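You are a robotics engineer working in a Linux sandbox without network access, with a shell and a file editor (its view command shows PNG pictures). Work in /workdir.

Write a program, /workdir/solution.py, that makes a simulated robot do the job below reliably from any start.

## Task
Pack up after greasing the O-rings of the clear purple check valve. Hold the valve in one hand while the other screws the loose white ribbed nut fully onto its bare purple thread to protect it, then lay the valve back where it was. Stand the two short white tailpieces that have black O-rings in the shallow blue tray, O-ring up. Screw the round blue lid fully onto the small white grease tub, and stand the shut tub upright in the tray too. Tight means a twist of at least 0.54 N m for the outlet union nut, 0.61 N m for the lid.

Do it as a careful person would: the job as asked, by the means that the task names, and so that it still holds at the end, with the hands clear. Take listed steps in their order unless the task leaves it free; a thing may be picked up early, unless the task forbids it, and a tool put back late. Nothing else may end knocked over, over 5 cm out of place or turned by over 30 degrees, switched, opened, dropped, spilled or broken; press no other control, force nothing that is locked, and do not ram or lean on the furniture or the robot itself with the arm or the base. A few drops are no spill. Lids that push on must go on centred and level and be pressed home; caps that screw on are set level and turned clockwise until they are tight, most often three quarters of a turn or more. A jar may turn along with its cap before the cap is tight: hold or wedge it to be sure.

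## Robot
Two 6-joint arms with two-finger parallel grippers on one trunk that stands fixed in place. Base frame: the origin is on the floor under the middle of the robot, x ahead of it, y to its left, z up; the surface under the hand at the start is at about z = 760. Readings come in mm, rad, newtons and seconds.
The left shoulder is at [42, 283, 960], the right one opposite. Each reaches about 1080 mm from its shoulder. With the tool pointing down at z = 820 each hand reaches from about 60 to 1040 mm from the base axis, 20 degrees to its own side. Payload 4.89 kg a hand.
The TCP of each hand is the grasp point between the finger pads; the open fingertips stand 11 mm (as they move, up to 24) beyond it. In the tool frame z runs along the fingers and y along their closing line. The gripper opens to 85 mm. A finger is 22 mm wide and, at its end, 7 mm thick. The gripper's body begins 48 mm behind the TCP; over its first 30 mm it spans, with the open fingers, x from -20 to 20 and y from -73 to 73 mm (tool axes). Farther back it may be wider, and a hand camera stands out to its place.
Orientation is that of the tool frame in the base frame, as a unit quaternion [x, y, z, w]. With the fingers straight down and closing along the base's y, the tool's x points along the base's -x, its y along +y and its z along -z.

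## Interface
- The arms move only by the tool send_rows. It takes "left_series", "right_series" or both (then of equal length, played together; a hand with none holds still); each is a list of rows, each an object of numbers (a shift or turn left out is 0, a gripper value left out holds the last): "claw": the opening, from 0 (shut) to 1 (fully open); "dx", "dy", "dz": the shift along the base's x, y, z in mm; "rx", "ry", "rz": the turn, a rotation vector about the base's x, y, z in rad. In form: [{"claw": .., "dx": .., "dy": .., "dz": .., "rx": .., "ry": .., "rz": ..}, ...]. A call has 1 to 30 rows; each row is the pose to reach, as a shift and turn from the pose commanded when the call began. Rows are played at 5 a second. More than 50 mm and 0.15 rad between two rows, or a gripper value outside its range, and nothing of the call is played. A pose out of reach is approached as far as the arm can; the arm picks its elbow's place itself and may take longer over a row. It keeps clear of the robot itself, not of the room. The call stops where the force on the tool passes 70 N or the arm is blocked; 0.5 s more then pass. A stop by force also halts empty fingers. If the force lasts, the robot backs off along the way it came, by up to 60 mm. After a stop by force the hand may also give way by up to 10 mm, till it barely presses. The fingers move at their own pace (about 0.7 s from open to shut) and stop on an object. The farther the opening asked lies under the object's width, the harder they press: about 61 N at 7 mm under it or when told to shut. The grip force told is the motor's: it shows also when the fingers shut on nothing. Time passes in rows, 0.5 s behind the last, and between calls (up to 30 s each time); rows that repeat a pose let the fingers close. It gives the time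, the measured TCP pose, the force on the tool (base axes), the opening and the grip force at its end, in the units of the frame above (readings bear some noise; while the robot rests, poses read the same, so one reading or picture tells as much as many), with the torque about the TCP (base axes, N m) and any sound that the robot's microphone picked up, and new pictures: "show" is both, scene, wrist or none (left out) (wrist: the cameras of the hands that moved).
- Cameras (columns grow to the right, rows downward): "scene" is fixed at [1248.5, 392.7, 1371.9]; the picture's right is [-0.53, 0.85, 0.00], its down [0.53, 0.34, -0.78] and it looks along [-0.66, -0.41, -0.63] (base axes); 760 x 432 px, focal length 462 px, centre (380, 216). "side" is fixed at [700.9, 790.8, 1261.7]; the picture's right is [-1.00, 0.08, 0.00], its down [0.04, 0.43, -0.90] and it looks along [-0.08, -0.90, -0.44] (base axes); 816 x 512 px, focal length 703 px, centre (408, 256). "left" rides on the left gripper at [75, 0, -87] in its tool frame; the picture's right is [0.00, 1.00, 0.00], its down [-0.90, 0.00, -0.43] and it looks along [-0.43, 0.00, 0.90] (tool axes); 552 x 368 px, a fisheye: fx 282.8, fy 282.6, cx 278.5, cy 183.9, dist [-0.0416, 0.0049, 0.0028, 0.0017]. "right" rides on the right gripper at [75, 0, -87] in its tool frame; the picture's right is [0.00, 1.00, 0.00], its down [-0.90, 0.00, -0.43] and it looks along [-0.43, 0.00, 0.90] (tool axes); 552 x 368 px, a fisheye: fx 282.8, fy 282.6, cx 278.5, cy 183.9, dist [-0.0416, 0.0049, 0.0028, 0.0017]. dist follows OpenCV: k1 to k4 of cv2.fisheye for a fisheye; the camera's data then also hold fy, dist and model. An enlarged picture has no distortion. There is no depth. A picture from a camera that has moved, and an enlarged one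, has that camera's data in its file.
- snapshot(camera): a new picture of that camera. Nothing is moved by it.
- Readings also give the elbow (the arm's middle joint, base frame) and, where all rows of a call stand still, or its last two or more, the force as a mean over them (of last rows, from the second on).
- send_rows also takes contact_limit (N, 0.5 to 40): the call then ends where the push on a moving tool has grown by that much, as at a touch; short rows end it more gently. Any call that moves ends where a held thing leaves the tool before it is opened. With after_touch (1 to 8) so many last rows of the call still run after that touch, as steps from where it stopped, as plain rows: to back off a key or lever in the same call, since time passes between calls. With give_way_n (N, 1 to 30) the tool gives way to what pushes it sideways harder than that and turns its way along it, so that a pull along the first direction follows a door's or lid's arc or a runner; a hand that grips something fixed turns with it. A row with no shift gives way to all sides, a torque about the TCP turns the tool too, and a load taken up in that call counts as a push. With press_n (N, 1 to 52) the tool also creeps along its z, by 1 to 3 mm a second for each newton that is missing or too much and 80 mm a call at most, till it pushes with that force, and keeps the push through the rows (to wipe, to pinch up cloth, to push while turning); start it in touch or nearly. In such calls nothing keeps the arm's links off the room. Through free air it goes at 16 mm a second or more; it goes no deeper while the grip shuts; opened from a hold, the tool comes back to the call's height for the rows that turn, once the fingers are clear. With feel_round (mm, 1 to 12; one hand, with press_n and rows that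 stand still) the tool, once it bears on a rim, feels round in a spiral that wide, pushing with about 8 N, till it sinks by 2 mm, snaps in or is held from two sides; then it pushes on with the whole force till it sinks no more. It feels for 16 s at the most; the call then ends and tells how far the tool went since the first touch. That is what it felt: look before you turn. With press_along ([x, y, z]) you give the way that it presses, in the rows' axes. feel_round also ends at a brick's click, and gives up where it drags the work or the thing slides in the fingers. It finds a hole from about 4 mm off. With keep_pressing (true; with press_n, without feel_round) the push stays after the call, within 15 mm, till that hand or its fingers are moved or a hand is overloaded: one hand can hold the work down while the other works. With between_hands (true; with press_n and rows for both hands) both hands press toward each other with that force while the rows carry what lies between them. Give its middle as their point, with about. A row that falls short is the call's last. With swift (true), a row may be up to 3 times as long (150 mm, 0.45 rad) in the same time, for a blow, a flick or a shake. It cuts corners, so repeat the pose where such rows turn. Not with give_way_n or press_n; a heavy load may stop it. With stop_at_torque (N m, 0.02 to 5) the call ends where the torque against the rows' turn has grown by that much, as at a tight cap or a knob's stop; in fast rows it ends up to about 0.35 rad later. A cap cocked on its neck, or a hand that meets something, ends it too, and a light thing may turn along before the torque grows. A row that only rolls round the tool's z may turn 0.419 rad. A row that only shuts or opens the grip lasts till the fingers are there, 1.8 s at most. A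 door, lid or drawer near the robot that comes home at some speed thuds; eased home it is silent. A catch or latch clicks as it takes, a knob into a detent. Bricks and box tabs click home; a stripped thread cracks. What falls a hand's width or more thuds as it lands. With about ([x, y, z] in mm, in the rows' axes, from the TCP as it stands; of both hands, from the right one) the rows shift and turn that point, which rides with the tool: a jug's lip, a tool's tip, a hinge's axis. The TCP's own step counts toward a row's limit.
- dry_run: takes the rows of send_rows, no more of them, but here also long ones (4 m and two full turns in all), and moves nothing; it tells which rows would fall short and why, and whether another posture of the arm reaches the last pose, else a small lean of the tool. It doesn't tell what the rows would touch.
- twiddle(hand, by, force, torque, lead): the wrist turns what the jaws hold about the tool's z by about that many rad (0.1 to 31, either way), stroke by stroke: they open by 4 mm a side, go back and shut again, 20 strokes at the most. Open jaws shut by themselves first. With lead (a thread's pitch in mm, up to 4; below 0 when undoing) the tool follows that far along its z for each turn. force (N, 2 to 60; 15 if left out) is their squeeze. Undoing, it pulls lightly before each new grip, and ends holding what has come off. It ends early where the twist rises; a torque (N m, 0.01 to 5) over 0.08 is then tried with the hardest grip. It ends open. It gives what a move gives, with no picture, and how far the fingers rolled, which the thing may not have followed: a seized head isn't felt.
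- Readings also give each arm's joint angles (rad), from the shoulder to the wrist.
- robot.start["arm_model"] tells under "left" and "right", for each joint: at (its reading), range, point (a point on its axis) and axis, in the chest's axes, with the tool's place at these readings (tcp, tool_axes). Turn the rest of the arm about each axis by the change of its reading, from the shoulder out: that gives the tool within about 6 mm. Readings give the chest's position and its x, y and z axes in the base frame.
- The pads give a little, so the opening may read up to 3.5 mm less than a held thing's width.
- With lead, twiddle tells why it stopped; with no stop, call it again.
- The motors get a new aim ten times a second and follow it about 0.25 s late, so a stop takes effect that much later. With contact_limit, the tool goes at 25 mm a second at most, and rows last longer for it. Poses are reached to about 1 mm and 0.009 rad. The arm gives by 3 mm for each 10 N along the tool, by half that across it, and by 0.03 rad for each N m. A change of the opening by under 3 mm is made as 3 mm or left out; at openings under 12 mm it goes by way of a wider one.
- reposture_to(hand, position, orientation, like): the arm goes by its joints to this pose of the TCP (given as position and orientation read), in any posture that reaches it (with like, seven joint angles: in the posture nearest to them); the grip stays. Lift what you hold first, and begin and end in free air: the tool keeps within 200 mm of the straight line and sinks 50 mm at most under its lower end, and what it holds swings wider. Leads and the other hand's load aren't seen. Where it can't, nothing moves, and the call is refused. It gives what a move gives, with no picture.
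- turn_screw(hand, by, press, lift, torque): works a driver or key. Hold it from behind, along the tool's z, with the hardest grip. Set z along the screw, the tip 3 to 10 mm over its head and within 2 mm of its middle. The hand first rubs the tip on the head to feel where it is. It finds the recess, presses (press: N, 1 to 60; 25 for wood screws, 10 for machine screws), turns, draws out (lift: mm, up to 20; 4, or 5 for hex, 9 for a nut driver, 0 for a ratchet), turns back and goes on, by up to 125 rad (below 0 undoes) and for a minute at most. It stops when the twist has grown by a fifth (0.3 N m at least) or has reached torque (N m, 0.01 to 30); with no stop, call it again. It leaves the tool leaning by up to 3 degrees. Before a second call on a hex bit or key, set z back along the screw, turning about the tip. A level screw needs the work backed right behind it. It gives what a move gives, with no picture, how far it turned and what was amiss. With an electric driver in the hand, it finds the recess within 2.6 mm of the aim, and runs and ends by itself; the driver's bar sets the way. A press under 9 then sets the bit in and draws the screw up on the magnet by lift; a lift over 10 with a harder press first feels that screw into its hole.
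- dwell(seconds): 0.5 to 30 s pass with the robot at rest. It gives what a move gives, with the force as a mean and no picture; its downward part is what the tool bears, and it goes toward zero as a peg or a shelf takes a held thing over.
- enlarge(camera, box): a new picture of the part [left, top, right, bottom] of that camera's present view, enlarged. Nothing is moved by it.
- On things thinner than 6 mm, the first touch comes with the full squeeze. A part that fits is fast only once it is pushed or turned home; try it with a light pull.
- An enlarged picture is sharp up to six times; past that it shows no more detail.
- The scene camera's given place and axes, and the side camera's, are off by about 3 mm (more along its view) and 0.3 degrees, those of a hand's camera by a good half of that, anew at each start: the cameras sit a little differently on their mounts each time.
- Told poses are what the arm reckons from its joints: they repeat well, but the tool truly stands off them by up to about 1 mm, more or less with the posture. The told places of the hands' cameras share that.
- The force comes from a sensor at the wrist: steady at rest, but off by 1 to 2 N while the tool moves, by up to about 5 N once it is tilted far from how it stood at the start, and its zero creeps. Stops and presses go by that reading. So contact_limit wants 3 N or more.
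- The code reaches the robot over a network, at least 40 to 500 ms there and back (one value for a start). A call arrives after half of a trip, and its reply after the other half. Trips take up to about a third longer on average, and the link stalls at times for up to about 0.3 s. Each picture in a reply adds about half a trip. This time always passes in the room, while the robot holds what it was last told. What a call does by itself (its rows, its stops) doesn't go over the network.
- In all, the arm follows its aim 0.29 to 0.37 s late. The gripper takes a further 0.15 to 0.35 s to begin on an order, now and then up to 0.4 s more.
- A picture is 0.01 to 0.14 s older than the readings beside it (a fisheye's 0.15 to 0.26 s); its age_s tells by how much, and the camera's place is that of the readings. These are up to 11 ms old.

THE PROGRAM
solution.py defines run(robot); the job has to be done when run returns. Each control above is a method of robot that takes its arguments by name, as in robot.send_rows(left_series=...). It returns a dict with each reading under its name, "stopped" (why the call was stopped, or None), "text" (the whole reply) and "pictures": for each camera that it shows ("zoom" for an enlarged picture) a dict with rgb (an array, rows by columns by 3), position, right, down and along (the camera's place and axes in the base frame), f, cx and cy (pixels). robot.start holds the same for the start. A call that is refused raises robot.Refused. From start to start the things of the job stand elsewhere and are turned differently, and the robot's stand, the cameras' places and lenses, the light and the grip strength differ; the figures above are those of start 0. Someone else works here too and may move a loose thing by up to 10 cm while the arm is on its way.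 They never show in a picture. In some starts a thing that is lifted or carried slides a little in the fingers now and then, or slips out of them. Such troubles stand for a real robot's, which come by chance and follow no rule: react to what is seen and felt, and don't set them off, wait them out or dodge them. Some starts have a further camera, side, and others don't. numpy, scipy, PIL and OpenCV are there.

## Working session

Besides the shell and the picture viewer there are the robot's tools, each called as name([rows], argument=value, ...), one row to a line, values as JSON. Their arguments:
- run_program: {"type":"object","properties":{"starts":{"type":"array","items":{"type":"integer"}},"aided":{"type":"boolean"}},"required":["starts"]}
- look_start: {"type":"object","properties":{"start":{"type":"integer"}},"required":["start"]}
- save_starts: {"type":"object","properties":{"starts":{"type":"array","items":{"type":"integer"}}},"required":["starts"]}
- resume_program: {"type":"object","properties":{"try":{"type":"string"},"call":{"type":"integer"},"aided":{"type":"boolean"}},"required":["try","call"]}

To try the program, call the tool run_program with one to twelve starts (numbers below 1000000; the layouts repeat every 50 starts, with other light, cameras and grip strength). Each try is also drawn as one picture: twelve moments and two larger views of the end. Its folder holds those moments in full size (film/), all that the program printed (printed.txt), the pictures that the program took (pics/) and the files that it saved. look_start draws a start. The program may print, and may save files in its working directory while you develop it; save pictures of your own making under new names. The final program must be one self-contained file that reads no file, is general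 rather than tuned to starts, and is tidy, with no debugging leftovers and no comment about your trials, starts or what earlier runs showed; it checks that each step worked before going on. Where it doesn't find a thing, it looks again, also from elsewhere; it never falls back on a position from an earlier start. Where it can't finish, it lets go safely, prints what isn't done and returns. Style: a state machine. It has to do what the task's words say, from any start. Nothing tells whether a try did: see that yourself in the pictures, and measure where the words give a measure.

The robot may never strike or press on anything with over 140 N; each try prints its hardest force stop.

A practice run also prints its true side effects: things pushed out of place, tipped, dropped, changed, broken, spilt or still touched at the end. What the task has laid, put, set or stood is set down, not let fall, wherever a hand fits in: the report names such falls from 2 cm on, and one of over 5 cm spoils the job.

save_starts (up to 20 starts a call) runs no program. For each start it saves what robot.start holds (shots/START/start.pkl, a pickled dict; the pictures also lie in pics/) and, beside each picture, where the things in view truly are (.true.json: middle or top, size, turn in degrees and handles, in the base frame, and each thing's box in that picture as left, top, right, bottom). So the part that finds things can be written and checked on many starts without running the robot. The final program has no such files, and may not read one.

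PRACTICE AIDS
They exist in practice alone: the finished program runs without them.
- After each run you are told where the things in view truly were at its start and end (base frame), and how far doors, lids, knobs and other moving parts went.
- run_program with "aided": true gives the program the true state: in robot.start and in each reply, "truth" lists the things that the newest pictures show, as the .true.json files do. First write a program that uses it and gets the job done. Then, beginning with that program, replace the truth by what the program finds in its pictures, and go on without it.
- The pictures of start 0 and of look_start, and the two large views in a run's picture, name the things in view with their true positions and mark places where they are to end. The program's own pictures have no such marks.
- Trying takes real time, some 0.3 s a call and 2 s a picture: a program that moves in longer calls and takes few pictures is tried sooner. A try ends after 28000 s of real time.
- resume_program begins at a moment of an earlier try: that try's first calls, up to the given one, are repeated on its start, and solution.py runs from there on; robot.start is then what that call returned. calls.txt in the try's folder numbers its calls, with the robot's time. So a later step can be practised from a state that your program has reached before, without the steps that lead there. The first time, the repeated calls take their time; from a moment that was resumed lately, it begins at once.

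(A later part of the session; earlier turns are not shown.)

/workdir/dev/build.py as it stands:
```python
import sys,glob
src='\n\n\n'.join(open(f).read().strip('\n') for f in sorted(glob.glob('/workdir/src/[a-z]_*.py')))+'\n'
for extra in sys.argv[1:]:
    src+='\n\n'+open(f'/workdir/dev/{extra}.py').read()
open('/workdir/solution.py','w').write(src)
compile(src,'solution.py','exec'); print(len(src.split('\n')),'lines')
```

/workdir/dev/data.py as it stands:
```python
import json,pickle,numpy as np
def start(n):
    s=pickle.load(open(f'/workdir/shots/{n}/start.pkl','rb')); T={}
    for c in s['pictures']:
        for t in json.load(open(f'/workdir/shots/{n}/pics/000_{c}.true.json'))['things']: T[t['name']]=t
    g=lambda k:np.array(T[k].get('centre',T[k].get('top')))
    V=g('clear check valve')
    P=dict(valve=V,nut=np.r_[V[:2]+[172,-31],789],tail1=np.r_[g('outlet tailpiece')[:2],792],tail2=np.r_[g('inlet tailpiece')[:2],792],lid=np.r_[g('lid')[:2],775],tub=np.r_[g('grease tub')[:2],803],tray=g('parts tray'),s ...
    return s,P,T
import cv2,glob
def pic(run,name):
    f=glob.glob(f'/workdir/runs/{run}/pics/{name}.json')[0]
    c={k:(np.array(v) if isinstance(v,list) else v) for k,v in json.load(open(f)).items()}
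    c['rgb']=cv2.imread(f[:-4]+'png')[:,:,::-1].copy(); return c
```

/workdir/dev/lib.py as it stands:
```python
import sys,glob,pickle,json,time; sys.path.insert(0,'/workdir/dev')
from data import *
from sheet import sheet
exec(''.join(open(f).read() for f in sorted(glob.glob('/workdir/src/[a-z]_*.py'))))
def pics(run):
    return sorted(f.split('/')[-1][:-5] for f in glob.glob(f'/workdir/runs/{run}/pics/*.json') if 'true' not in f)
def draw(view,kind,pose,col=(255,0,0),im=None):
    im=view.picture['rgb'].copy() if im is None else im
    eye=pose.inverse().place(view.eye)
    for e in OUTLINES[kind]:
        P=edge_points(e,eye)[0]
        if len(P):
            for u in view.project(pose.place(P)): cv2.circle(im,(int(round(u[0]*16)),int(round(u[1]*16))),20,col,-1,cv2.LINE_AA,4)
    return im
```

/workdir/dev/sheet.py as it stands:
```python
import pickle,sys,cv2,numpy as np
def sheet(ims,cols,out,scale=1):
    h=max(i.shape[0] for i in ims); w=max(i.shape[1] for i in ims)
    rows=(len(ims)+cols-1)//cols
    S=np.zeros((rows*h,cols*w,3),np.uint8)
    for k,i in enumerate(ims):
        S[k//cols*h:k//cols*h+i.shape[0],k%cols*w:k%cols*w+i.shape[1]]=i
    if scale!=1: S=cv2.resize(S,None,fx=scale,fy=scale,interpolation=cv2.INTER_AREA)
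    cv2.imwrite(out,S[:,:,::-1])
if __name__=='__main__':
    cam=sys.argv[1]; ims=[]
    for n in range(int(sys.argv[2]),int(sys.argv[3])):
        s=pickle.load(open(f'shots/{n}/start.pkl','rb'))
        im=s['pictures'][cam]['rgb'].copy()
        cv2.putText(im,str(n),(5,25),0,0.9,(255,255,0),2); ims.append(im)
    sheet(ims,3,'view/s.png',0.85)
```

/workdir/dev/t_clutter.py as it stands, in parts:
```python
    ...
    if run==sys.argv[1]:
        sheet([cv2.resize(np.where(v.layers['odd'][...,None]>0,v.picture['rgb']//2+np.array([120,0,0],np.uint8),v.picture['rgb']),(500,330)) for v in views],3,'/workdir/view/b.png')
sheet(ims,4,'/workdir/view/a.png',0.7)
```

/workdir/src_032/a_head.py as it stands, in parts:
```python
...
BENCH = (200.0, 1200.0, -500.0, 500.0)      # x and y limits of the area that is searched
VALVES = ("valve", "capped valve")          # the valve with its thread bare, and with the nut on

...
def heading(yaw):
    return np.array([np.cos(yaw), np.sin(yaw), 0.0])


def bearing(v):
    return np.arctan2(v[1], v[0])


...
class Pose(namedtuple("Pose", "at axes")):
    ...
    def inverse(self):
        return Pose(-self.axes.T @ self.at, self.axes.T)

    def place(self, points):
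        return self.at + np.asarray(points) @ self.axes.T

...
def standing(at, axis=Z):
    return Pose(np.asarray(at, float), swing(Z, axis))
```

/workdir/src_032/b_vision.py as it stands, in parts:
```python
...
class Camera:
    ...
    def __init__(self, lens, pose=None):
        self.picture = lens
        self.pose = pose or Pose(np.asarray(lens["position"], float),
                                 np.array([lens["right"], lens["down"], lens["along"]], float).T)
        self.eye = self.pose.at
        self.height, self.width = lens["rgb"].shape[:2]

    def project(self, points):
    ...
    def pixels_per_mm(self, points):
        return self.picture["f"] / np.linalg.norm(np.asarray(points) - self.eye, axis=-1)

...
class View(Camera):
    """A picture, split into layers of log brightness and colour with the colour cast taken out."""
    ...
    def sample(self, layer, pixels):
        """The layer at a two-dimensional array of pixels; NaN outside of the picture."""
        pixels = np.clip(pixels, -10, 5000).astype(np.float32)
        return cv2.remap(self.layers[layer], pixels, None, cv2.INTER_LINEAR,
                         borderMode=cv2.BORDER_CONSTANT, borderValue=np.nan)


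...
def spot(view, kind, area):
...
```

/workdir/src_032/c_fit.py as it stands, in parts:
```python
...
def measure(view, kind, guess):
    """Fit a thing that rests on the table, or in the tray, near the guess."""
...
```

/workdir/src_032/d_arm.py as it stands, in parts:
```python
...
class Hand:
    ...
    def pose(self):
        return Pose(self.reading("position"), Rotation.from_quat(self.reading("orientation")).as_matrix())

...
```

View /workdir/view/a.png

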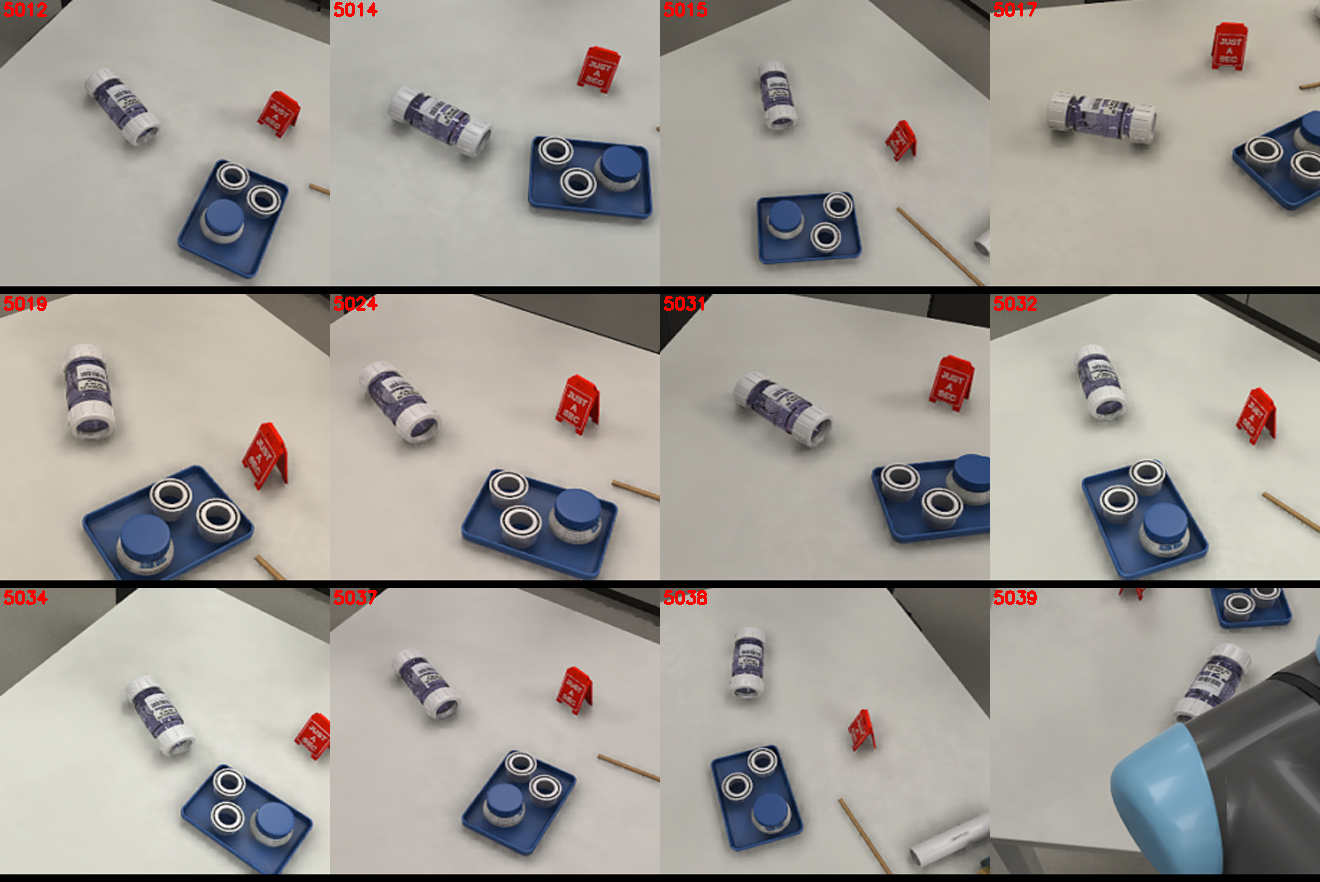

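```bash
cd /workdir; python dev/build.py; python dev/names.py; grep -n -i "dev\b\|hook\|inject\|debug\|truth\|open(\|pickle\|start [0-9]\|run [0-9]" solution.py; md5sum solution.py; cp solution.py final_034.py
```

```text
1972 lines
undefined []
unused []
self attrs unknown {'at'}
long lines []
4f7ec413437c99c9310924d6714fcc21  solution.py
```

run_program(starts=[40,41,42,43,44,45,46,47,48,49])

```text
start 40: the program ran to its end; ended at 475 s after 227 calls; force stops 0; side effects: none; picture: runs/034_start40/film.png
truly, at the start (base frame, mm): clear check valve middle [691.0, -54.0, 791.0], turned 111.0 degrees; outlet tailpiece middle [820.0, -184.0, 776.0], turned 45.0 degrees; parts tray top [952.0, 58.0, 764.0], turned 86.0 degrees; inlet tailpiece middle [707.0, 99.0, 776.0], turned 45.0 degrees; grease tub middle [450.0, 172.0, 781.0], turned 115.0 degrees; lid middle [587.0, 120.0, 767.0], turned 45.0 degrees; inlet union nut middle [634.0, -76.0, 791.0], turned -69.0 degrees; desk sign back leaf middle [756.0, 212.0, 807.0], turned to 0.0 degrees (shut -20.0, open 0.0); inlet o-ring middle [707.0, 99.0, 791.0], turned 45.0 degrees; red desk sign middle [766.0, 194.0, 807.0], turned 29.0 degrees; outlet o-ring middle [820.0, -184.0, 791.0], turned 45.0 degrees; outlet union nut middle [863.0, -85.0, 774.0], turned 45.0 degrees
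truly, at the end (base frame, mm): clear check valve middle [687.0, -56.0, 791.0], turned 112.0 degrees; outlet tailpiece middle [979.0, 76.0, 780.0], turned -3.0 degrees; parts tray top [952.0, 58.0, 764.0], turned 86.0 degrees; inlet tailpiece middle [929.0, 112.0, 780.0], turned 25.0 degrees; grease tub middle [936.0, 20.0, 785.0], turned -36.0 degrees; desk sign back leaf middle [756.0, 212.0, 807.0], turned to 0.0 degrees (shut -20.0, open 0.0); inlet union nut middle [631.0, -78.0, 791.0], turned -68.0 degrees; red desk sign middle [766.0, 194.0, 807.0], turned 29.0 degrees
truly, parts that move: desk sign back leaf turns from -20 (shut) to 0 (open) degrees: 0 at the start, 0 to 0 on the way, 0 at the end; gauge needle turns from 0 (shut) to 240 (open) degrees: -0 at the start, -0 to -0 on the way, -0 at the end; valve flap turns from 0 (shut) to 50 (open) degrees: -0 at the start, -0 to -0 on the way, -0 at the end
the nut is tight at 0.84 N m
the lid is tight at 0.92 N m
done: the valve is capped and back; the tailpieces and the shut tub stand in the tray

start 41: the program ran to its end; ended at 490 s after 232 calls; force stops 0; side effects: none; picture: runs/034_start41/film.png
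truly, at the start (base frame, mm): clear check valve middle [691.0, -54.0, 791.0], turned 111.0 degrees; outlet tailpiece middle [820.0, -184.0, 776.0], turned 45.0 degrees; parts tray top [966.0, 66.0, 764.0], turned 21.0 degrees; inlet tailpiece middle [707.0, 99.0, 776.0], turned 45.0 degrees; grease tub middle [412.0, 52.0, 781.0], turned -148.0 degrees; lid middle [587.0, 120.0, 767.0], turned 45.0 degrees; inlet o-ring middle [707.0, 99.0, 791.0], turned 45.0 degrees; desk sign back leaf middle [756.0, 212.0, 807.0], turned to 0.0 degrees (shut -20.0, open 0.0); red desk sign middle [766.0, 194.0, 807.0], turned 29.0 degrees; inlet union nut middle [634.0, -76.0, 791.0], turned -69.0 degrees; outlet o-ring middle [820.0, -184.0, 791.0], turned 45.0 degrees; outlet union nut middle [863.0, -85.0, 774.0], turned 45.0 degrees
truly, at the end (base frame, mm): clear check valve middle [694.0, -56.0, 791.0], turned 111.0 degrees; outlet tailpiece middle [957.0, 35.0, 780.0], turned -14.0 degrees; parts tray top [966.0, 66.0, 764.0], turned 21.0 degrees; inlet tailpiece middle [908.0, 73.0, 780.0], turned 35.0 degrees; grease tub middle [998.0, 94.0, 785.0], turned 87.0 degrees; desk sign back leaf middle [756.0, 212.0, 807.0], turned to 0.0 degrees (shut -20.0, open 0.0); inlet union nut middle [637.0, -78.0, 791.0], turned -69.0 degrees; red desk sign middle [766.0, 194.0, 807.0], turned 29.0 degrees
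truly, parts that move: desk sign back leaf turns from -20 (shut) to 0 (open) degrees: 0 at the start, 0 to 0 on the way, 0 at the end; gauge needle turns from 0 (shut) to 240 (open) degrees: -0 at the start, -0 to -0 on the way, -0 at the end; valve flap turns from 0 (shut) to 50 (open) degrees: -0 at the start, -0 to -0 on the way, -0 at the end; white ball valve handle turns from 90 (shut) to 0 (open) degrees: 0 at the start, 0 to 0 on the way, 0 at the end
the nut is tight at 0.82 N m
the lid is tight at 0.91 N m
done: the valve is capped and back; the tailpieces and the shut tub stand in the tray

start 42: the program ran to its end; ended at 594 s after 270 calls; force stops 0; side effects: none; picture: runs/034_start42/film.png
truly, at the start (base frame, mm): clear check valve middle [655.0, -89.0, 791.0], turned 111.0 degrees; outlet tailpiece middle [785.0, -219.0, 776.0], turned 45.0 degrees; parts tray top [914.0, 8.0, 764.0], turned -160.0 degrees; inlet tailpiece middle [672.0, 63.0, 776.0], turned 45.0 degrees; grease tub middle [383.0, 32.0, 781.0], turned -161.0 degrees; lid middle [552.0, 85.0, 767.0], turned 45.0 degrees; inlet union nut middle [598.0, -111.0, 791.0], turned -69.0 degrees; desk sign back leaf middle [721.0, 177.0, 807.0], turned to 0.0 degrees (shut -20.0, open 0.0); inlet o-ring middle [672.0, 63.0, 791.0], turned 45.0 degrees; red desk sign middle [731.0, 159.0, 807.0], turned 29.0 degrees; outlet o-ring middle [785.0, -219.0, 791.0], turned 45.0 degrees; outlet union nut middle [827.0, -120.0, 774.0], turned 45.0 degrees
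truly, at the end (base frame, mm): clear check valve middle [653.0, -86.0, 791.0], turned 111.0 degrees; outlet tailpiece middle [874.0, -34.0, 780.0], turned 45.0 degrees; parts tray top [914.0, 8.0, 764.0], turned -160.0 degrees; inlet tailpiece middle [885.0, 26.0, 780.0], turned -75.0 degrees; grease tub middle [954.0, 10.0, 785.0], turned -159.0 degrees; inlet union nut middle [596.0, -108.0, 792.0], turned -69.0 degrees; desk sign back leaf middle [721.0, 177.0, 807.0], turned to 0.0 degrees (shut -20.0, open 0.0); red desk sign middle [731.0, 159.0, 807.0], turned 29.0 degrees; outlet union nut middle [710.0, -65.0, 791.0], turned 111.0 degrees; gauge needle middle [856.0, 487.0, 876.0], turned to -0.0 degrees (shut 0.0, open 240.0)
truly, parts that move: desk sign back leaf turns from -20 (shut) to 0 (open) degrees: 0 at the start, 0 to 0 on the way, 0 at the end; tester bleed button slides from 0 (shut) to 4 (open) mm: -0 at the start, -0 to -0 on the way, -0 at the end; gauge needle turns from 0 (shut) to 240 (open) degrees: -0 at the start, -0 to -0 on the way, -0 at the end; valve flap turns from 0 (shut) to 50 (open) degrees: -0 at the start, -0 to -0 on the way, -0 at the end
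the nut is tight at 0.82 N m
hold_tub: the tub slipped out of the left hand
the lid is tight at 0.95 N m
done: the valve is capped and back; the tailpieces and the shut tub stand in the tray

start 43: the program ran to its end; ended at 470 s after 237 calls; force stops 0; side effects: none; picture: runs/034_start43/film.png
truly, at the start (base frame, mm): clear check valve middle [691.0, -54.0, 791.0], turned 111.0 degrees; outlet tailpiece middle [820.0, -184.0, 776.0], turned 45.0 degrees; parts tray top [933.0, 94.0, 764.0], turned 21.0 degrees; inlet tailpiece middle [707.0, 99.0, 776.0], turned 45.0 degrees; grease tub middle [442.0, 117.0, 781.0], turned -10.0 degrees; inlet union nut middle [634.0, -76.0, 791.0], turned -69.0 degrees; outlet o-ring middle [820.0, -184.0, 791.0], turned 45.0 degrees; lid middle [587.0, 120.0, 767.0], turned 45.0 degrees; desk sign back leaf middle [756.0, 212.0, 807.0], turned to 0.0 degrees (shut -20.0, open 0.0); outlet union nut middle [863.0, -85.0, 774.0], turned 45.0 degrees; inlet o-ring middle [707.0, 99.0, 791.0], turned 45.0 degrees; red desk sign middle [766.0, 194.0, 807.0], turned 29.0 degrees
truly, at the end (base frame, mm): clear check valve middle [690.0, -53.0, 791.0], turned 111.0 degrees; outlet tailpiece middle [892.0, 49.0, 780.0], turned 28.0 degrees; parts tray top [933.0, 94.0, 764.0], turned 21.0 degrees; inlet tailpiece middle [900.0, 110.0, 780.0], turned 75.0 degrees; grease tub middle [970.0, 97.0, 785.0], turned -114.0 degrees; desk sign back leaf middle [756.0, 212.0, 807.0], turned to 0.0 degrees (shut -20.0, open 0.0); inlet union nut middle [633.0, -75.0, 792.0], turned -69.0 degrees; red desk sign middle [766.0, 194.0, 807.0], turned 29.0 degrees
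truly, parts that move: desk sign back leaf turns from -20 (shut) to 0 (open) degrees: 0 at the start, 0 to 0 on the way, 0 at the end; gauge needle turns from 0 (shut) to 240 (open) degrees: -0 at the start, -0 to -0 on the way, -0 at the end; valve flap turns from 0 (shut) to 50 (open) degrees: -0 at the start, -0 to -0 on the way, -0 at the end
the nut is tight at 0.86 N m
the lid is tight at 0.91 N m
done: the valve is capped and back; the tailpieces and the shut tub stand in the tray

start 44: the program ran to its end; ended at 437 s after 227 calls; force stops 0; side effects: none; picture: runs/034_start44/film.png
truly, at the start (base frame, mm): clear check valve middle [691.0, -54.0, 791.0], turned 111.0 degrees; outlet tailpiece middle [820.0, -184.0, 776.0], turned 45.0 degrees; parts tray top [940.0, 77.0, 764.0], turned -101.0 degrees; inlet tailpiece middle [707.0, 99.0, 776.0], turned 45.0 degrees; grease tub middle [479.0, -87.0, 781.0], turned -175.0 degrees; outlet o-ring middle [820.0, -184.0, 791.0], turned 45.0 degrees; desk sign back leaf middle [756.0, 212.0, 807.0], turned to 0.0 degrees (shut -20.0, open 0.0); red desk sign middle [766.0, 194.0, 807.0], turned 29.0 degrees; inlet union nut middle [634.0, -76.0, 791.0], turned -69.0 degrees; lid middle [587.0, 120.0, 767.0], turned 45.0 degrees; inlet o-ring middle [707.0, 99.0, 791.0], turned 45.0 degrees; outlet union nut middle [863.0, -85.0, 774.0], turned 45.0 degrees; long pipe stub middle [892.0, 396.0, 777.0], turned -134.0 degrees; wooden dowel middle [955.0, 283.0, 764.0], turned 51.0 degrees
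truly, at the end (base frame, mm): clear check valve middle [692.0, -55.0, 791.0], turned 111.0 degrees; outlet tailpiece middle [968.0, 87.0, 780.0], turned 85.0 degrees; parts tray top [940.0, 77.0, 764.0], turned -101.0 degrees; inlet tailpiece middle [923.0, 130.0, 780.0], turned 95.0 degrees; grease tub middle [917.0, 40.0, 785.0], turned 39.0 degrees; desk sign back leaf middle [756.0, 212.0, 807.0], turned to 0.0 degrees (shut -20.0, open 0.0); inlet union nut middle [635.0, -77.0, 791.0], turned -69.0 degrees; red desk sign middle [766.0, 194.0, 807.0], turned 29.0 degrees
truly, parts that move: desk sign back leaf turns from -20 (shut) to 0 (open) degrees: 0 at the start, 0 to 0 on the way, 0 at the end; gauge needle turns from 0 (shut) to 240 (open) degrees: -0 at the start, -0 to -0 on the way, -0 at the end; valve flap turns from 0 (shut) to 50 (open) degrees: -0 at the start, -0 to -0 on the way, -0 at the end
the nut is tight at 0.84 N m
the lid is tight at 0.94 N m
done: the valve is capped and back; the tailpieces and the shut tub stand in the tray

start 45: the program ran to its end; ended at 470 s after 236 calls; force stops 0; side effects: none; picture: runs/034_start45/film.png
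truly, at the start (base frame, mm): clear check valve middle [655.0, -89.0, 791.0], turned 111.0 degrees; outlet tailpiece middle [785.0, -219.0, 776.0], turned 45.0 degrees; parts tray top [901.0, 22.0, 764.0], turned -101.0 degrees; inlet tailpiece middle [672.0, 63.0, 776.0], turned 45.0 degrees; grease tub middle [412.0, -55.0, 781.0], turned -29.0 degrees; desk sign back leaf middle [721.0, 177.0, 807.0], turned to 0.0 degrees (shut -20.0, open 0.0); red desk sign middle [731.0, 159.0, 807.0], turned 29.0 degrees; inlet o-ring middle [672.0, 63.0, 791.0], turned 45.0 degrees; lid middle [552.0, 85.0, 767.0], turned 45.0 degrees; inlet union nut middle [598.0, -111.0, 791.0], turned -69.0 degrees; outlet o-ring middle [785.0, -219.0, 791.0], turned 45.0 degrees; long pipe stub middle [856.0, 361.0, 777.0], turned -134.0 degrees; gauge needle middle [856.0, 487.0, 876.0], turned to -0.0 degrees (shut 0.0, open 240.0); outlet union nut middle [827.0, -120.0, 774.0], turned 45.0 degrees; wooden dowel middle [919.0, 247.0, 764.0], turned 51.0 degrees
truly, at the end (base frame, mm): clear check valve middle [656.0, -89.0, 791.0], turned 111.0 degrees; outlet tailpiece middle [918.0, -34.0, 780.0], turned -88.0 degrees; parts tray top [901.0, 22.0, 764.0], turned -101.0 degrees; inlet tailpiece middle [872.0, 5.0, 780.0], turned 145.0 degrees; grease tub middle [923.0, 58.0, 785.0], turned -164.0 degrees; inlet union nut middle [599.0, -112.0, 791.0], turned -69.0 degrees; desk sign back leaf middle [721.0, 177.0, 807.0], turned to 0.0 degrees (shut -20.0, open 0.0); red desk sign middle [731.0, 159.0, 807.0], turned 29.0 degrees; outlet union nut middle [714.0, -67.0, 791.0], turned 111.0 degrees; gauge needle middle [856.0, 487.0, 876.0], turned to -0.0 degrees (shut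 0.0, open 240.0)
truly, parts that move: desk sign back leaf turns from -20 (shut) to 0 (open) degrees: 0 at the start, 0 to 0 on the way, 0 at the end; gauge needle turns from 0 (shut) to 240 (open) degrees: -0 at the start, -0 to -0 on the way, -0 at the end; valve flap turns from 0 (shut) to 50 (open) degrees: -0 at the start, -0 to -0 on the way, -0 at the end; white ball valve handle turns from 90 (shut) to 0 (open) degrees: 0 at the start, 0 to 0 on the way, 0 at the end
the nut is tight at 0.85 N m
the lid is tight at 0.92 N m
done: the valve is capped and back; the tailpieces and the shut tub stand in the tray

start 46: the program ran to its end; ended at 439 s after 229 calls; force stops 0; side effects: none; picture: runs/034_start46/film.png
truly, at the start (base frame, mm): clear check valve middle [691.0, -54.0, 791.0], turned 111.0 degrees; outlet tailpiece middle [820.0, -184.0, 776.0], turned 45.0 degrees; parts tray top [945.0, 32.0, 764.0], turned -70.0 degrees; inlet tailpiece middle [707.0, 99.0, 776.0], turned 45.0 degrees; grease tub middle [575.0, -213.0, 781.0], turned 54.0 degrees; desk sign back leaf middle [756.0, 212.0, 807.0], turned to 0.0 degrees (shut -20.0, open 0.0); red desk sign middle [766.0, 194.0, 807.0], turned 29.0 degrees; inlet union nut middle [634.0, -76.0, 791.0], turned -69.0 degrees; inlet o-ring middle [707.0, 99.0, 791.0], turned 45.0 degrees; lid middle [587.0, 120.0, 767.0], turned 45.0 degrees; outlet o-ring middle [820.0, -184.0, 791.0], turned 45.0 degrees; long pipe stub middle [892.0, 396.0, 777.0], turned -134.0 degrees; outlet union nut middle [863.0, -85.0, 774.0], turned 45.0 degrees; wooden dowel middle [955.0, 283.0, 764.0], turned 51.0 degrees
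truly, at the end (base frame, mm): clear check valve middle [693.0, -58.0, 791.0], turned 111.0 degrees; outlet tailpiece middle [959.0, 65.0, 780.0], turned 76.0 degrees; parts tray top [945.0, 32.0, 764.0], turned -70.0 degrees; inlet tailpiece middle [899.0, 74.0, 780.0], turned 45.0 degrees; grease tub middle [946.0, -5.0, 785.0], turned -32.0 degrees; desk sign back leaf middle [756.0, 212.0, 807.0], turned to 0.0 degrees (shut -20.0, open 0.0); inlet union nut middle [636.0, -80.0, 791.0], turned -69.0 degrees; red desk sign middle [766.0, 194.0, 807.0], turned 29.0 degrees
truly, parts that move: desk sign back leaf turns from -20 (shut) to 0 (open) degrees: 0 at the start, 0 to 0 on the way, 0 at the end; gauge needle turns from 0 (shut) to 240 (open) degrees: -0 at the start, -0 to -0 on the way, -0 at the end; valve flap turns from 0 (shut) to 50 (open) degrees: -0 at the start, -0 to -0 on the way, -0 at the end
the nut is tight at 0.86 N m
the lid is tight at 0.91 N m
done: the valve is capped and back; the tailpieces and the shut tub stand in the tray

start 47: the program ran to its end; ended at 504 s after 255 calls; force stops 0; side effects: none; picture: runs/034_start47/film.png
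truly, at the start (base frame, mm): clear check valve middle [691.0, -54.0, 791.0], turned 111.0 degrees; outlet tailpiece middle [820.0, -184.0, 776.0], turned 45.0 degrees; parts tray top [891.0, 56.0, 764.0], turned 45.0 degrees; inlet tailpiece middle [707.0, 99.0, 776.0], turned 45.0 degrees; grease tub middle [560.0, 225.0, 781.0], turned -144.0 degrees; desk sign back leaf middle [756.0, 212.0, 807.0], turned to 0.0 degrees (shut -20.0, open 0.0); red desk sign middle [766.0, 194.0, 807.0], turned 29.0 degrees; inlet union nut middle [634.0, -76.0, 791.0], turned -69.0 degrees; gauge needle middle [892.0, 523.0, 876.0], turned to -0.0 degrees (shut 0.0, open 240.0); long pipe stub middle [892.0, 396.0, 777.0], turned -134.0 degrees; inlet o-ring middle [707.0, 99.0, 791.0], turned 45.0 degrees; lid middle [587.0, 120.0, 767.0], turned 45.0 degrees; wooden dowel middle [955.0, 283.0, 764.0], turned 51.0 degrees; tester bleed button middle [967.0, 532.0, 840.0], slid to -0.0 (shut 0.0, open 4.0); leak tester middle [946.0, 539.0, 835.0], turned 45.0 degrees; outlet o-ring middle [820.0, -184.0, 791.0], turned 45.0 degrees
truly, at the end (base frame, mm): clear check valve middle [688.0, -55.0, 791.0], turned 111.0 degrees; outlet tailpiece middle [838.0, 39.0, 780.0], turned 35.0 degrees; parts tray top [891.0, 56.0, 764.0], turned 45.0 degrees; inlet tailpiece middle [906.0, 24.0, 780.0], turned -47.0 degrees; grease tub middle [909.0, 95.0, 785.0], turned 83.0 degrees; desk sign back leaf middle [756.0, 212.0, 807.0], turned to 0.0 degrees (shut -20.0, open 0.0); inlet union nut middle [631.0, -77.0, 791.0], turned -69.0 degrees; red desk sign middle [766.0, 194.0, 807.0], turned 29.0 degrees
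truly, parts that move: desk sign back leaf turns from -20 (shut) to 0 (open) degrees: 0 at the start, 0 to 0 on the way, 0 at the end; gauge needle turns from 0 (shut) to 240 (open) degrees: -0 at the start, -0 to -0 on the way, -0 at the end; tester bleed button slides from 0 (shut) to 4 (open) mm: -0 at the start, -0 to -0 on the way, -0 at the end; valve flap turns from 0 (shut) to 50 (open) degrees: -0 at the start, -0 to -0 on the way, -0 at the end
the nut is tight at 0.83 N m
the lid is tight at 0.90 N m
done: the valve is capped and back; the tailpieces and the shut tub stand in the tray

start 48: the program ran to its end; ended at 600 s after 247 calls; force stops 0; side effects: none; picture: runs/034_start48/film.png
truly, at the start (base frame, mm): clear check valve middle [726.0, -19.0, 791.0], turned 111.0 degrees; outlet tailpiece middle [856.0, -149.0, 776.0], turned 45.0 degrees; parts tray top [993.0, 99.0, 764.0], turned 79.0 degrees; inlet tailpiece middle [742.0, 134.0, 776.0], turned 45.0 degrees; grease tub middle [555.0, -135.0, 781.0], turned -127.0 degrees; lid middle [622.0, 155.0, 767.0], turned 45.0 degrees; inlet o-ring middle [742.0, 134.0, 791.0], turned 45.0 degrees; desk sign back leaf middle [792.0, 247.0, 807.0], turned to 0.0 degrees (shut -20.0, open 0.0); red desk sign middle [802.0, 230.0, 807.0], turned 29.0 degrees; inlet union nut middle [669.0, -40.0, 791.0], turned -69.0 degrees; outlet o-ring middle [856.0, -149.0, 791.0], turned 45.0 degrees
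truly, at the end (base frame, mm): clear check valve middle [721.0, -15.0, 791.0], turned 111.0 degrees; outlet tailpiece middle [1020.0, 108.0, 780.0], turned 15.0 degrees; parts tray top [993.0, 99.0, 764.0], turned 79.0 degrees; inlet tailpiece middle [978.0, 154.0, 780.0], turned 15.0 degrees; grease tub middle [970.0, 61.0, 785.0], turned -154.0 degrees; desk sign back leaf middle [792.0, 247.0, 807.0], turned to 0.0 degrees (shut -20.0, open 0.0); red desk sign middle [802.0, 230.0, 807.0], turned 29.0 degrees; inlet union nut middle [664.0, -37.0, 791.0], turned -69.0 degrees
truly, parts that move: desk sign back leaf turns from -20 (shut) to 0 (open) degrees: 0 at the start, 0 to 0 on the way, 0 at the end; valve flap turns from 0 (shut) to 50 (open) degrees: -0 at the start, -0 to -0 on the way, -0 at the end
the nut is tight at 0.85 N m
the lid is tight at 0.93 N m
done: the valve is capped and back; the tailpieces and the shut tub stand in the tray

start 49: the program ran to its end; ended at 426 s after 227 calls; force stops 0; side effects: none; picture: runs/034_start49/film.png
truly, at the start (base frame, mm): clear check valve middle [691.0, -54.0, 791.0], turned 111.0 degrees; outlet tailpiece middle [820.0, -184.0, 776.0], turned 45.0 degrees; parts tray top [919.0, 59.0, 764.0], turned -13.0 degrees; inlet tailpiece middle [707.0, 99.0, 776.0], turned 45.0 degrees; grease tub middle [555.0, 1.0, 781.0], turned 102.0 degrees; lid middle [587.0, 120.0, 767.0], turned 45.0 degrees; inlet o-ring middle [707.0, 99.0, 791.0], turned 45.0 degrees; desk sign back leaf middle [756.0, 212.0, 807.0], turned to 0.0 degrees (shut -20.0, open 0.0); red desk sign middle [766.0, 194.0, 807.0], turned 29.0 degrees; inlet union nut middle [634.0, -76.0, 791.0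], turned -69.0 degrees; outlet o-ring middle [820.0, -184.0, 791.0], turned 45.0 degrees
truly, at the end (base frame, mm): clear check valve middle [692.0, -53.0, 791.0], turned 111.0 degrees; outlet tailpiece middle [893.0, 38.0, 780.0], turned 25.0 degrees; parts tray top [919.0, 59.0, 764.0], turned -13.0 degrees; inlet tailpiece middle [875.0, 96.0, 780.0], turned 15.0 degrees; grease tub middle [960.0, 62.0, 785.0], turned 76.0 degrees; desk sign back leaf middle [756.0, 212.0, 807.0], turned to 0.0 degrees (shut -20.0, open 0.0); inlet union nut middle [635.0, -74.0, 792.0], turned -69.0 degrees; red desk sign middle [766.0, 194.0, 807.0], turned 29.0 degrees
truly, parts that move: desk sign back leaf turns from -20 (shut) to 0 (open) degrees: 0 at the start, 0 to 0 on the way, 0 at the end; gauge needle turns from 0 (shut) to 240 (open) degrees: -0 at the start, -0 to -0 on the way, -0 at the end; valve flap turns from 0 (shut) to 50 (open) degrees: -0 at the start, -0 to -0 on the way, -0 at the end
the nut is tight at 0.85 N m
the lid is tight at 0.95 N m
done: the valve is capped and back; the tailpieces and the shut tub stand in the tray
```

```bash
cd /workdir/dev; python ends.py '034*'; cp ../view/a.png ../view/ends034.png; cat ends.py; ls ../runs/034_start47; ls ../runs/034_start47/pics/*.png | wc -l; head -20 ../runs/034_start47/calls.txt
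```

```text
# ends.py PAT.. : end views of runs, cropped to the bench
from lib import *
ims=[]
for d in sorted(sum((glob.glob('/workdir/runs/'+p) for p in sys.argv[1:]),[])):
    fs=sorted(glob.glob(d+'/film/*.png')); fs=[f for f in fs if f.split('/')[-1][0].isdigit()]
    im=cv2.imread(fs[-1])[...,::-1]; h,w=im.shape[:2]
    im=cv2.resize(im[int(.40*h):int(.97*h),int(.36*w):int(.72*w)],(330,294),interpolation=cv2.INTER_CUBIC).copy()
    cv2.putText(im,d.split('start')[-1],(3,15),0,0.55,(255,0,0),2); ims.append(im)
sheet(ims,4,'/workdir/view/a.png')
calls.txt
film
film.png
pics
printed.txt
solution.py
58
1 2.0 s send_rows
2 3.7 s send_rows
3 3.8 s snapshot
4 3.9 s snapshot
5 6.1 s send_rows
6 6.2 s snapshot
7 8.8 s send_rows
8 8.8 s snapshot
9 11.2 s send_rows
10 13.3 s send_rows
11 13.4 s snapshot
12 16.0 s send_rows
13 16.1 s snapshot
14 18.4 s send_rows
15 32.3 s send_rows
16 32.4 s enlarge
17 39.8 s send_rows
18 39.9 s enlarge
19 43.0 s send_rows
20 43.0 s enlarge
```

View /workdir/view/ends034.png

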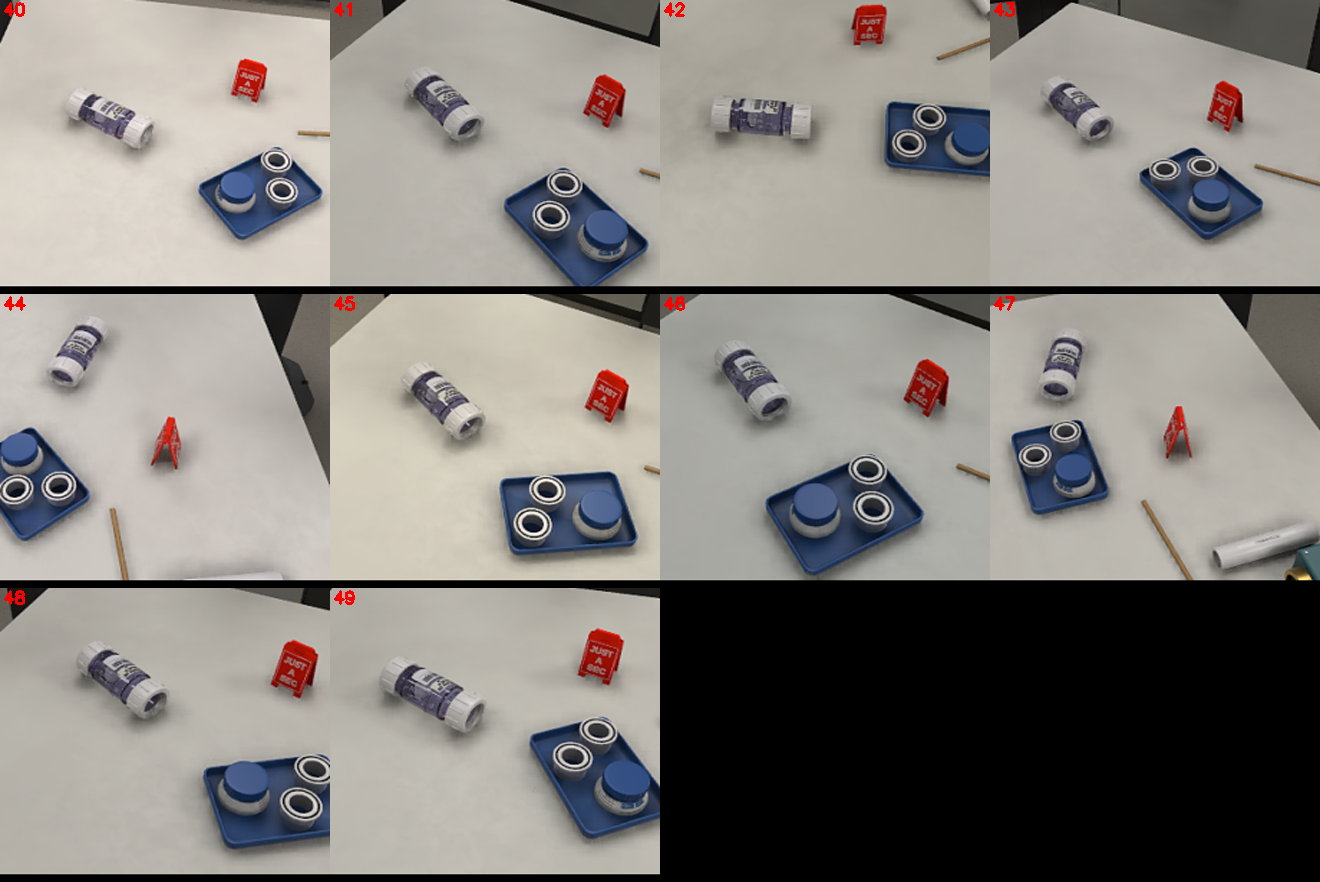

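```bash
cd /workdir/dev; cat lib.py; cat > t_final.py <<'E'
from lib import *
ims=[]; tubs=[]
for d in sorted(glob.glob('/workdir/runs/'+sys.argv[1])):
    run=d.split('/')[-1]; names=[n for n in pics(run) if 'zoom' in n]
    # the close-up after the valve is laid: the last one aimed at a long purple thing from above
    cand=[]
    for n in names:
        p=pic(run,n); v=View(p)
        share=float(np.mean(v.layers['purple']>0.06)); white_low=p['position'][2]<1020
        if share>0.03 and white_low and p['along'][2]<-0.8: cand.append(n)
    def tile(n):
        im=pic(run,n)['rgb']; im=cv2.resize(im,(264,int(264*im.shape[0]/im.shape[1])),interpolation=cv2.INTER_AREA)
        out=np.zeros((230,264,3),np.uint8); h=min(230,im.shape[0]); o=(im.shape[0]-h)//2; out[:h]=im[o:o+h]
        cv2.putText(out,run.split('start')[1]+' '+n[:3],(3,15),0,0.5,(255,0,0),2); return out
    best=None
    for n in cand:
        v=View(pic(run,n))
        for s,g in spot(v,'capped valve',BENCH)[:1]:
            for way in (g.z,-g.z):
                if way[0]<0: continue
                f=measure(v,'capped valve',standing(g.at,way))
                if best is None or f.support>best[0].support: best=f,n,v
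    f,n,v=best
    # where the white nut's inner edge lies on either end, along the axis
    eye=f.pose.inverse().place(v.eye); S=np.arange(-85,85,0.25)
    pts=np.array([[29.6*heading(bearing(eye)+a)+s*Z for a in np.linspace(-0.5,0.5,11)] for s in S])
    L=np.nanmean(v.sample('light',v.project(f.pose.place(pts))),axis=1); G=np.gradient(L)
    a=S[np.nanargmin(np.where((S>-56)&(S<-42),G,np.nan))]; b=S[np.nanargmax(np.where((S>42)&(S<60),G,np.nan))]
    print(run,n,f'support {f.support:.2f} inlet nut edge {a:.1f} outlet nut edge {b:.1f} gap {b-a:.1f}')
    ims.append(tile(n)); tubs.append(tile(names[-1]))
sheet(ims+tubs,5,'/workdir/view/a.png')
E
python t_final.py '034*'
```

```text
import sys,glob,pickle,json,time; sys.path.insert(0,'/workdir/dev')
from data import *
from sheet import sheet
exec(''.join(open(f).read() for f in sorted(glob.glob('/workdir/src/[a-z]_*.py'))))
def pics(run):
    return sorted(f.split('/')[-1][:-5] for f in glob.glob(f'/workdir/runs/{run}/pics/*.json') if 'true' not in f)
def draw(view,kind,pose,col=(255,0,0),im=None):
    im=view.picture['rgb'].copy() if im is None else im
    eye=pose.inverse().place(view.eye)
    for e in OUTLINES[kind]:
        P=edge_points(e,eye)[0]
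        if len(P):
            for u in view.project(pose.place(P)): cv2.circle(im,(int(round(u[0]*16)),int(round(u[1]*16))),20,col,-1,cv2.LINE_AA,4)
    return im
034_start40 023_zoom support 0.64 inlet nut edge -47.5 outlet nut edge 57.8 gap 105.2
034_start41 023_zoom support 0.73 inlet nut edge -47.2 outlet nut edge 57.2 gap 104.5
034_start42 023_zoom support 0.64 inlet nut edge -47.5 outlet nut edge 57.5 gap 105.0
034_start43 023_zoom support 0.74 inlet nut edge -47.5 outlet nut edge 57.2 gap 104.8
034_start44 022_zoom support 0.70 inlet nut edge -47.2 outlet nut edge 57.2 gap 104.5
034_start45 023_zoom support 0.65 inlet nut edge -47.2 outlet nut edge 57.2 gap 104.5
034_start46 022_zoom support 0.69 inlet nut edge -47.2 outlet nut edge 57.0 gap 104.2
034_start47 024_zoom support 0.66 inlet nut edge -47.2 outlet nut edge 57.2 gap 104.5
034_start48 047_zoom support 0.71 inlet nut edge -47.2 outlet nut edge 57.0 gap 104.2
034_start49 022_zoom support 0.65 inlet nut edge -47.2 outlet nut edge 57.2 gap 104.5
```

View /workdir/view/a.png

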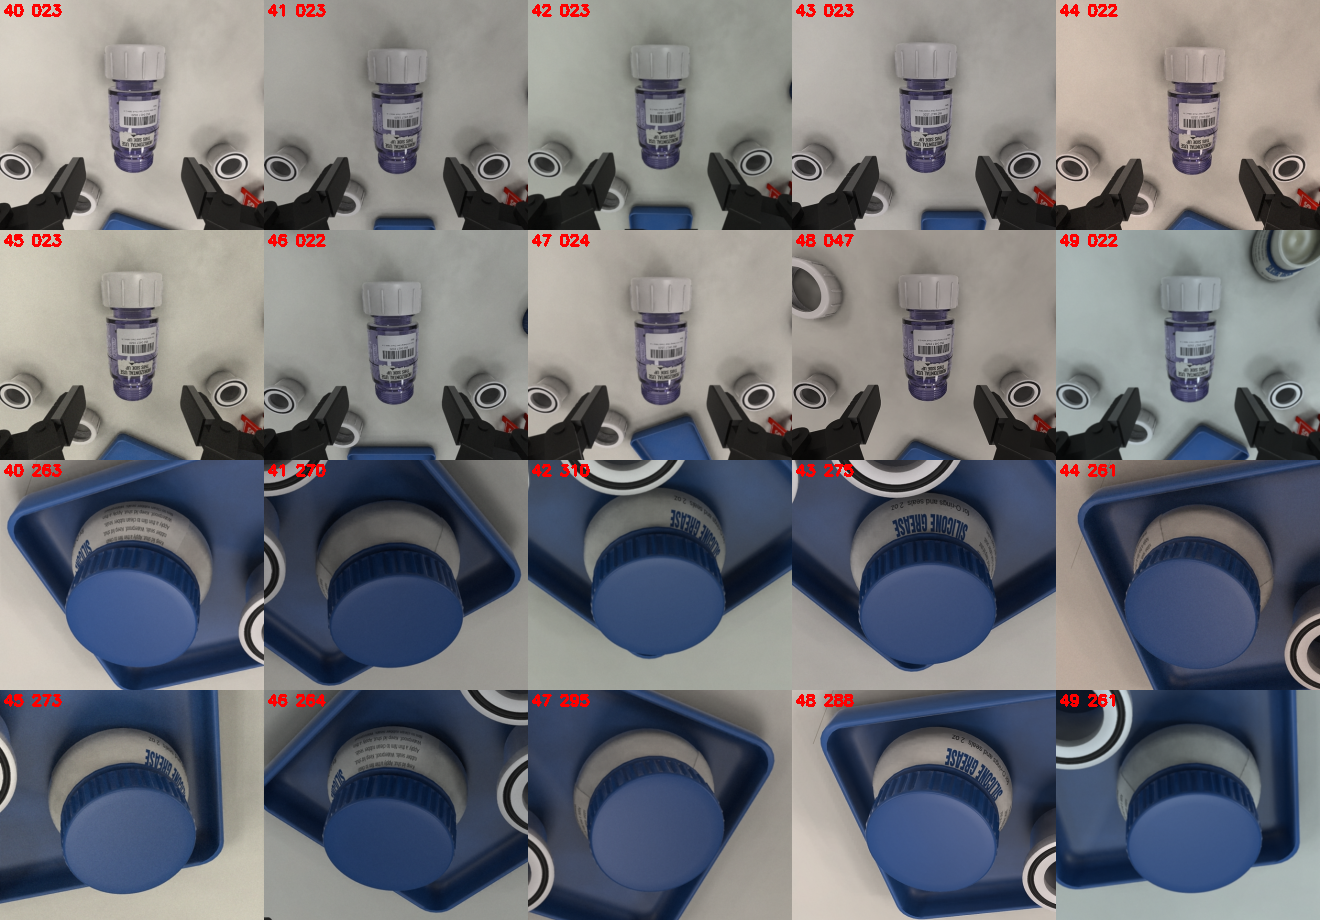

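```bash
cd /workdir/dev; sed -i 's/    for n in cand:/    for n in [n for n in cand if int(n[:3])>100]:/; s/sheet(ims+tubs/sheet(ims/' t_final.py; python t_final.py '034*'
```

```text
Traceback (most recent call last):
  File "/workdir/dev/t_final.py", line 23, in <module>
    f,n,v=best
    ^^^^^
TypeError: cannot unpack non-iterable NoneType object
```

View /workdir/view/a.png

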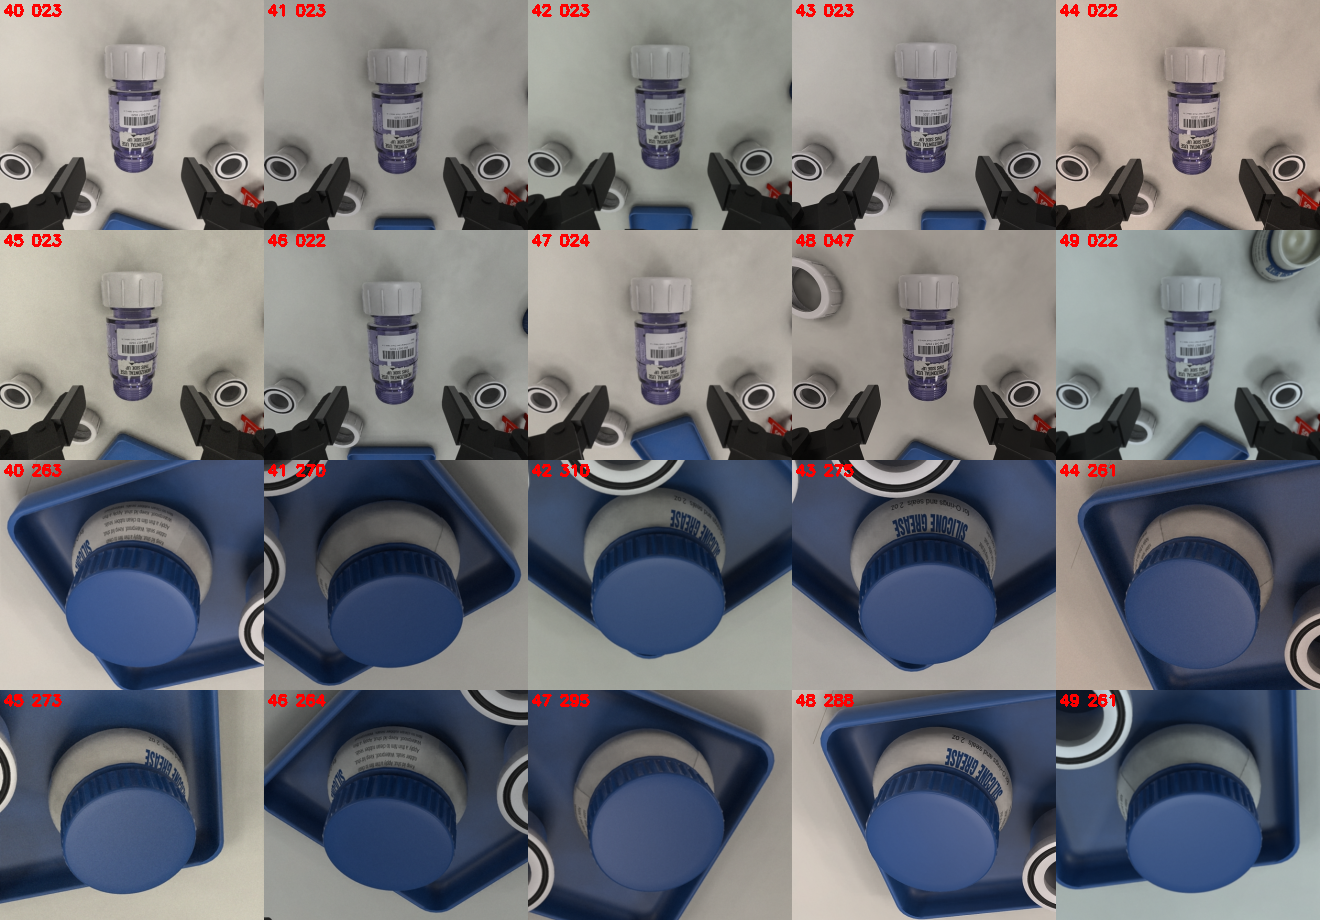

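```bash
cd /workdir/dev; cat > t_final.py <<'E'
from lib import *
ims=[]
for d in sorted(glob.glob('/workdir/runs/'+sys.argv[1])):
    run=d.split('/')[-1]; names=[n for n in pics(run) if 'zoom' in n]; P={n:pic(run,n) for n in names}
    first=None
    for n in names:
        v=View(P[n]); s=spot(v,'valve',BENCH)
        if s and s[0][0]>0.4:
            f=measure(v,'valve',s[0][1])
            if f.support>0.6: first=n,f.pose; break
    n0,home=first
    later=[n for n in names if int(n[:3])>int(n0[:3])+60]
    n=min(later,key=lambda n:np.linalg.norm(np.array(P[n]['position'])-P[n0]['position']))
    v=View(P[n]); f=measure(v,'capped valve',home)
    eye=f.pose.inverse().place(v.eye); S=np.arange(-85,85,0.25)
    pts=np.array([[29.6*heading(bearing(eye)+a)+s*Z for a in np.linspace(-0.5,0.5,11)] for s in S])
    L=np.nanmean(v.sample('light',v.project(f.pose.place(pts))),axis=1); G=np.gradient(L)
    a=S[np.nanargmin(np.where((S>-56)&(S<-42),G,np.nan))]; b=S[np.nanargmax(np.where((S>42)&(S<60),G,np.nan))]
    print(run,n,f'support {f.support:.2f} inlet nut edge {a:.1f} outlet nut edge {b:.1f} gap {b-a:.1f} purple',np.mean(v.layers['purple']>0.06).round(3),'spot',[round(s,2) for s,_ in spot(v,'capped valve',BENCH)])
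    im=P[n]['rgb']; c=v.project(f.pose.at).astype(int); r=int(95*v.pixels_per_mm(f.pose.at))
    im=cv2.resize(im[max(0,c[1]-r):c[1]+r,max(0,c[0]-r*2//3):c[0]+r*2//3],(240,360),interpolation=cv2.INTER_AREA).copy()
    cv2.putText(im,run.split('start')[1],(3,15),0,0.5,(255,0,0),2); ims.append(im)
sheet(ims,5,'/workdir/view/b.png')
E
python t_final.py '034*'
```

```text
/workdir/dev/t_final.py:17: RuntimeWarning: Mean of empty slice
  L=np.nanmean(v.sample('light',v.project(f.pose.place(pts))),axis=1); G=np.gradient(L)
Traceback (most recent call last):
  File "/workdir/dev/t_final.py", line 18, in <module>
    a=S[np.nanargmin(np.where((S>-56)&(S<-42),G,np.nan))]; b=S[np.nanargmax(np.where((S>42)&(S<60),G,np.nan))]
        ~~~~~~~~~~~~^^^^^^^^^^^^^^^^^^^^^^^^^^^^^^^^^^^^
ValueError: All-NaN slice encountered
```

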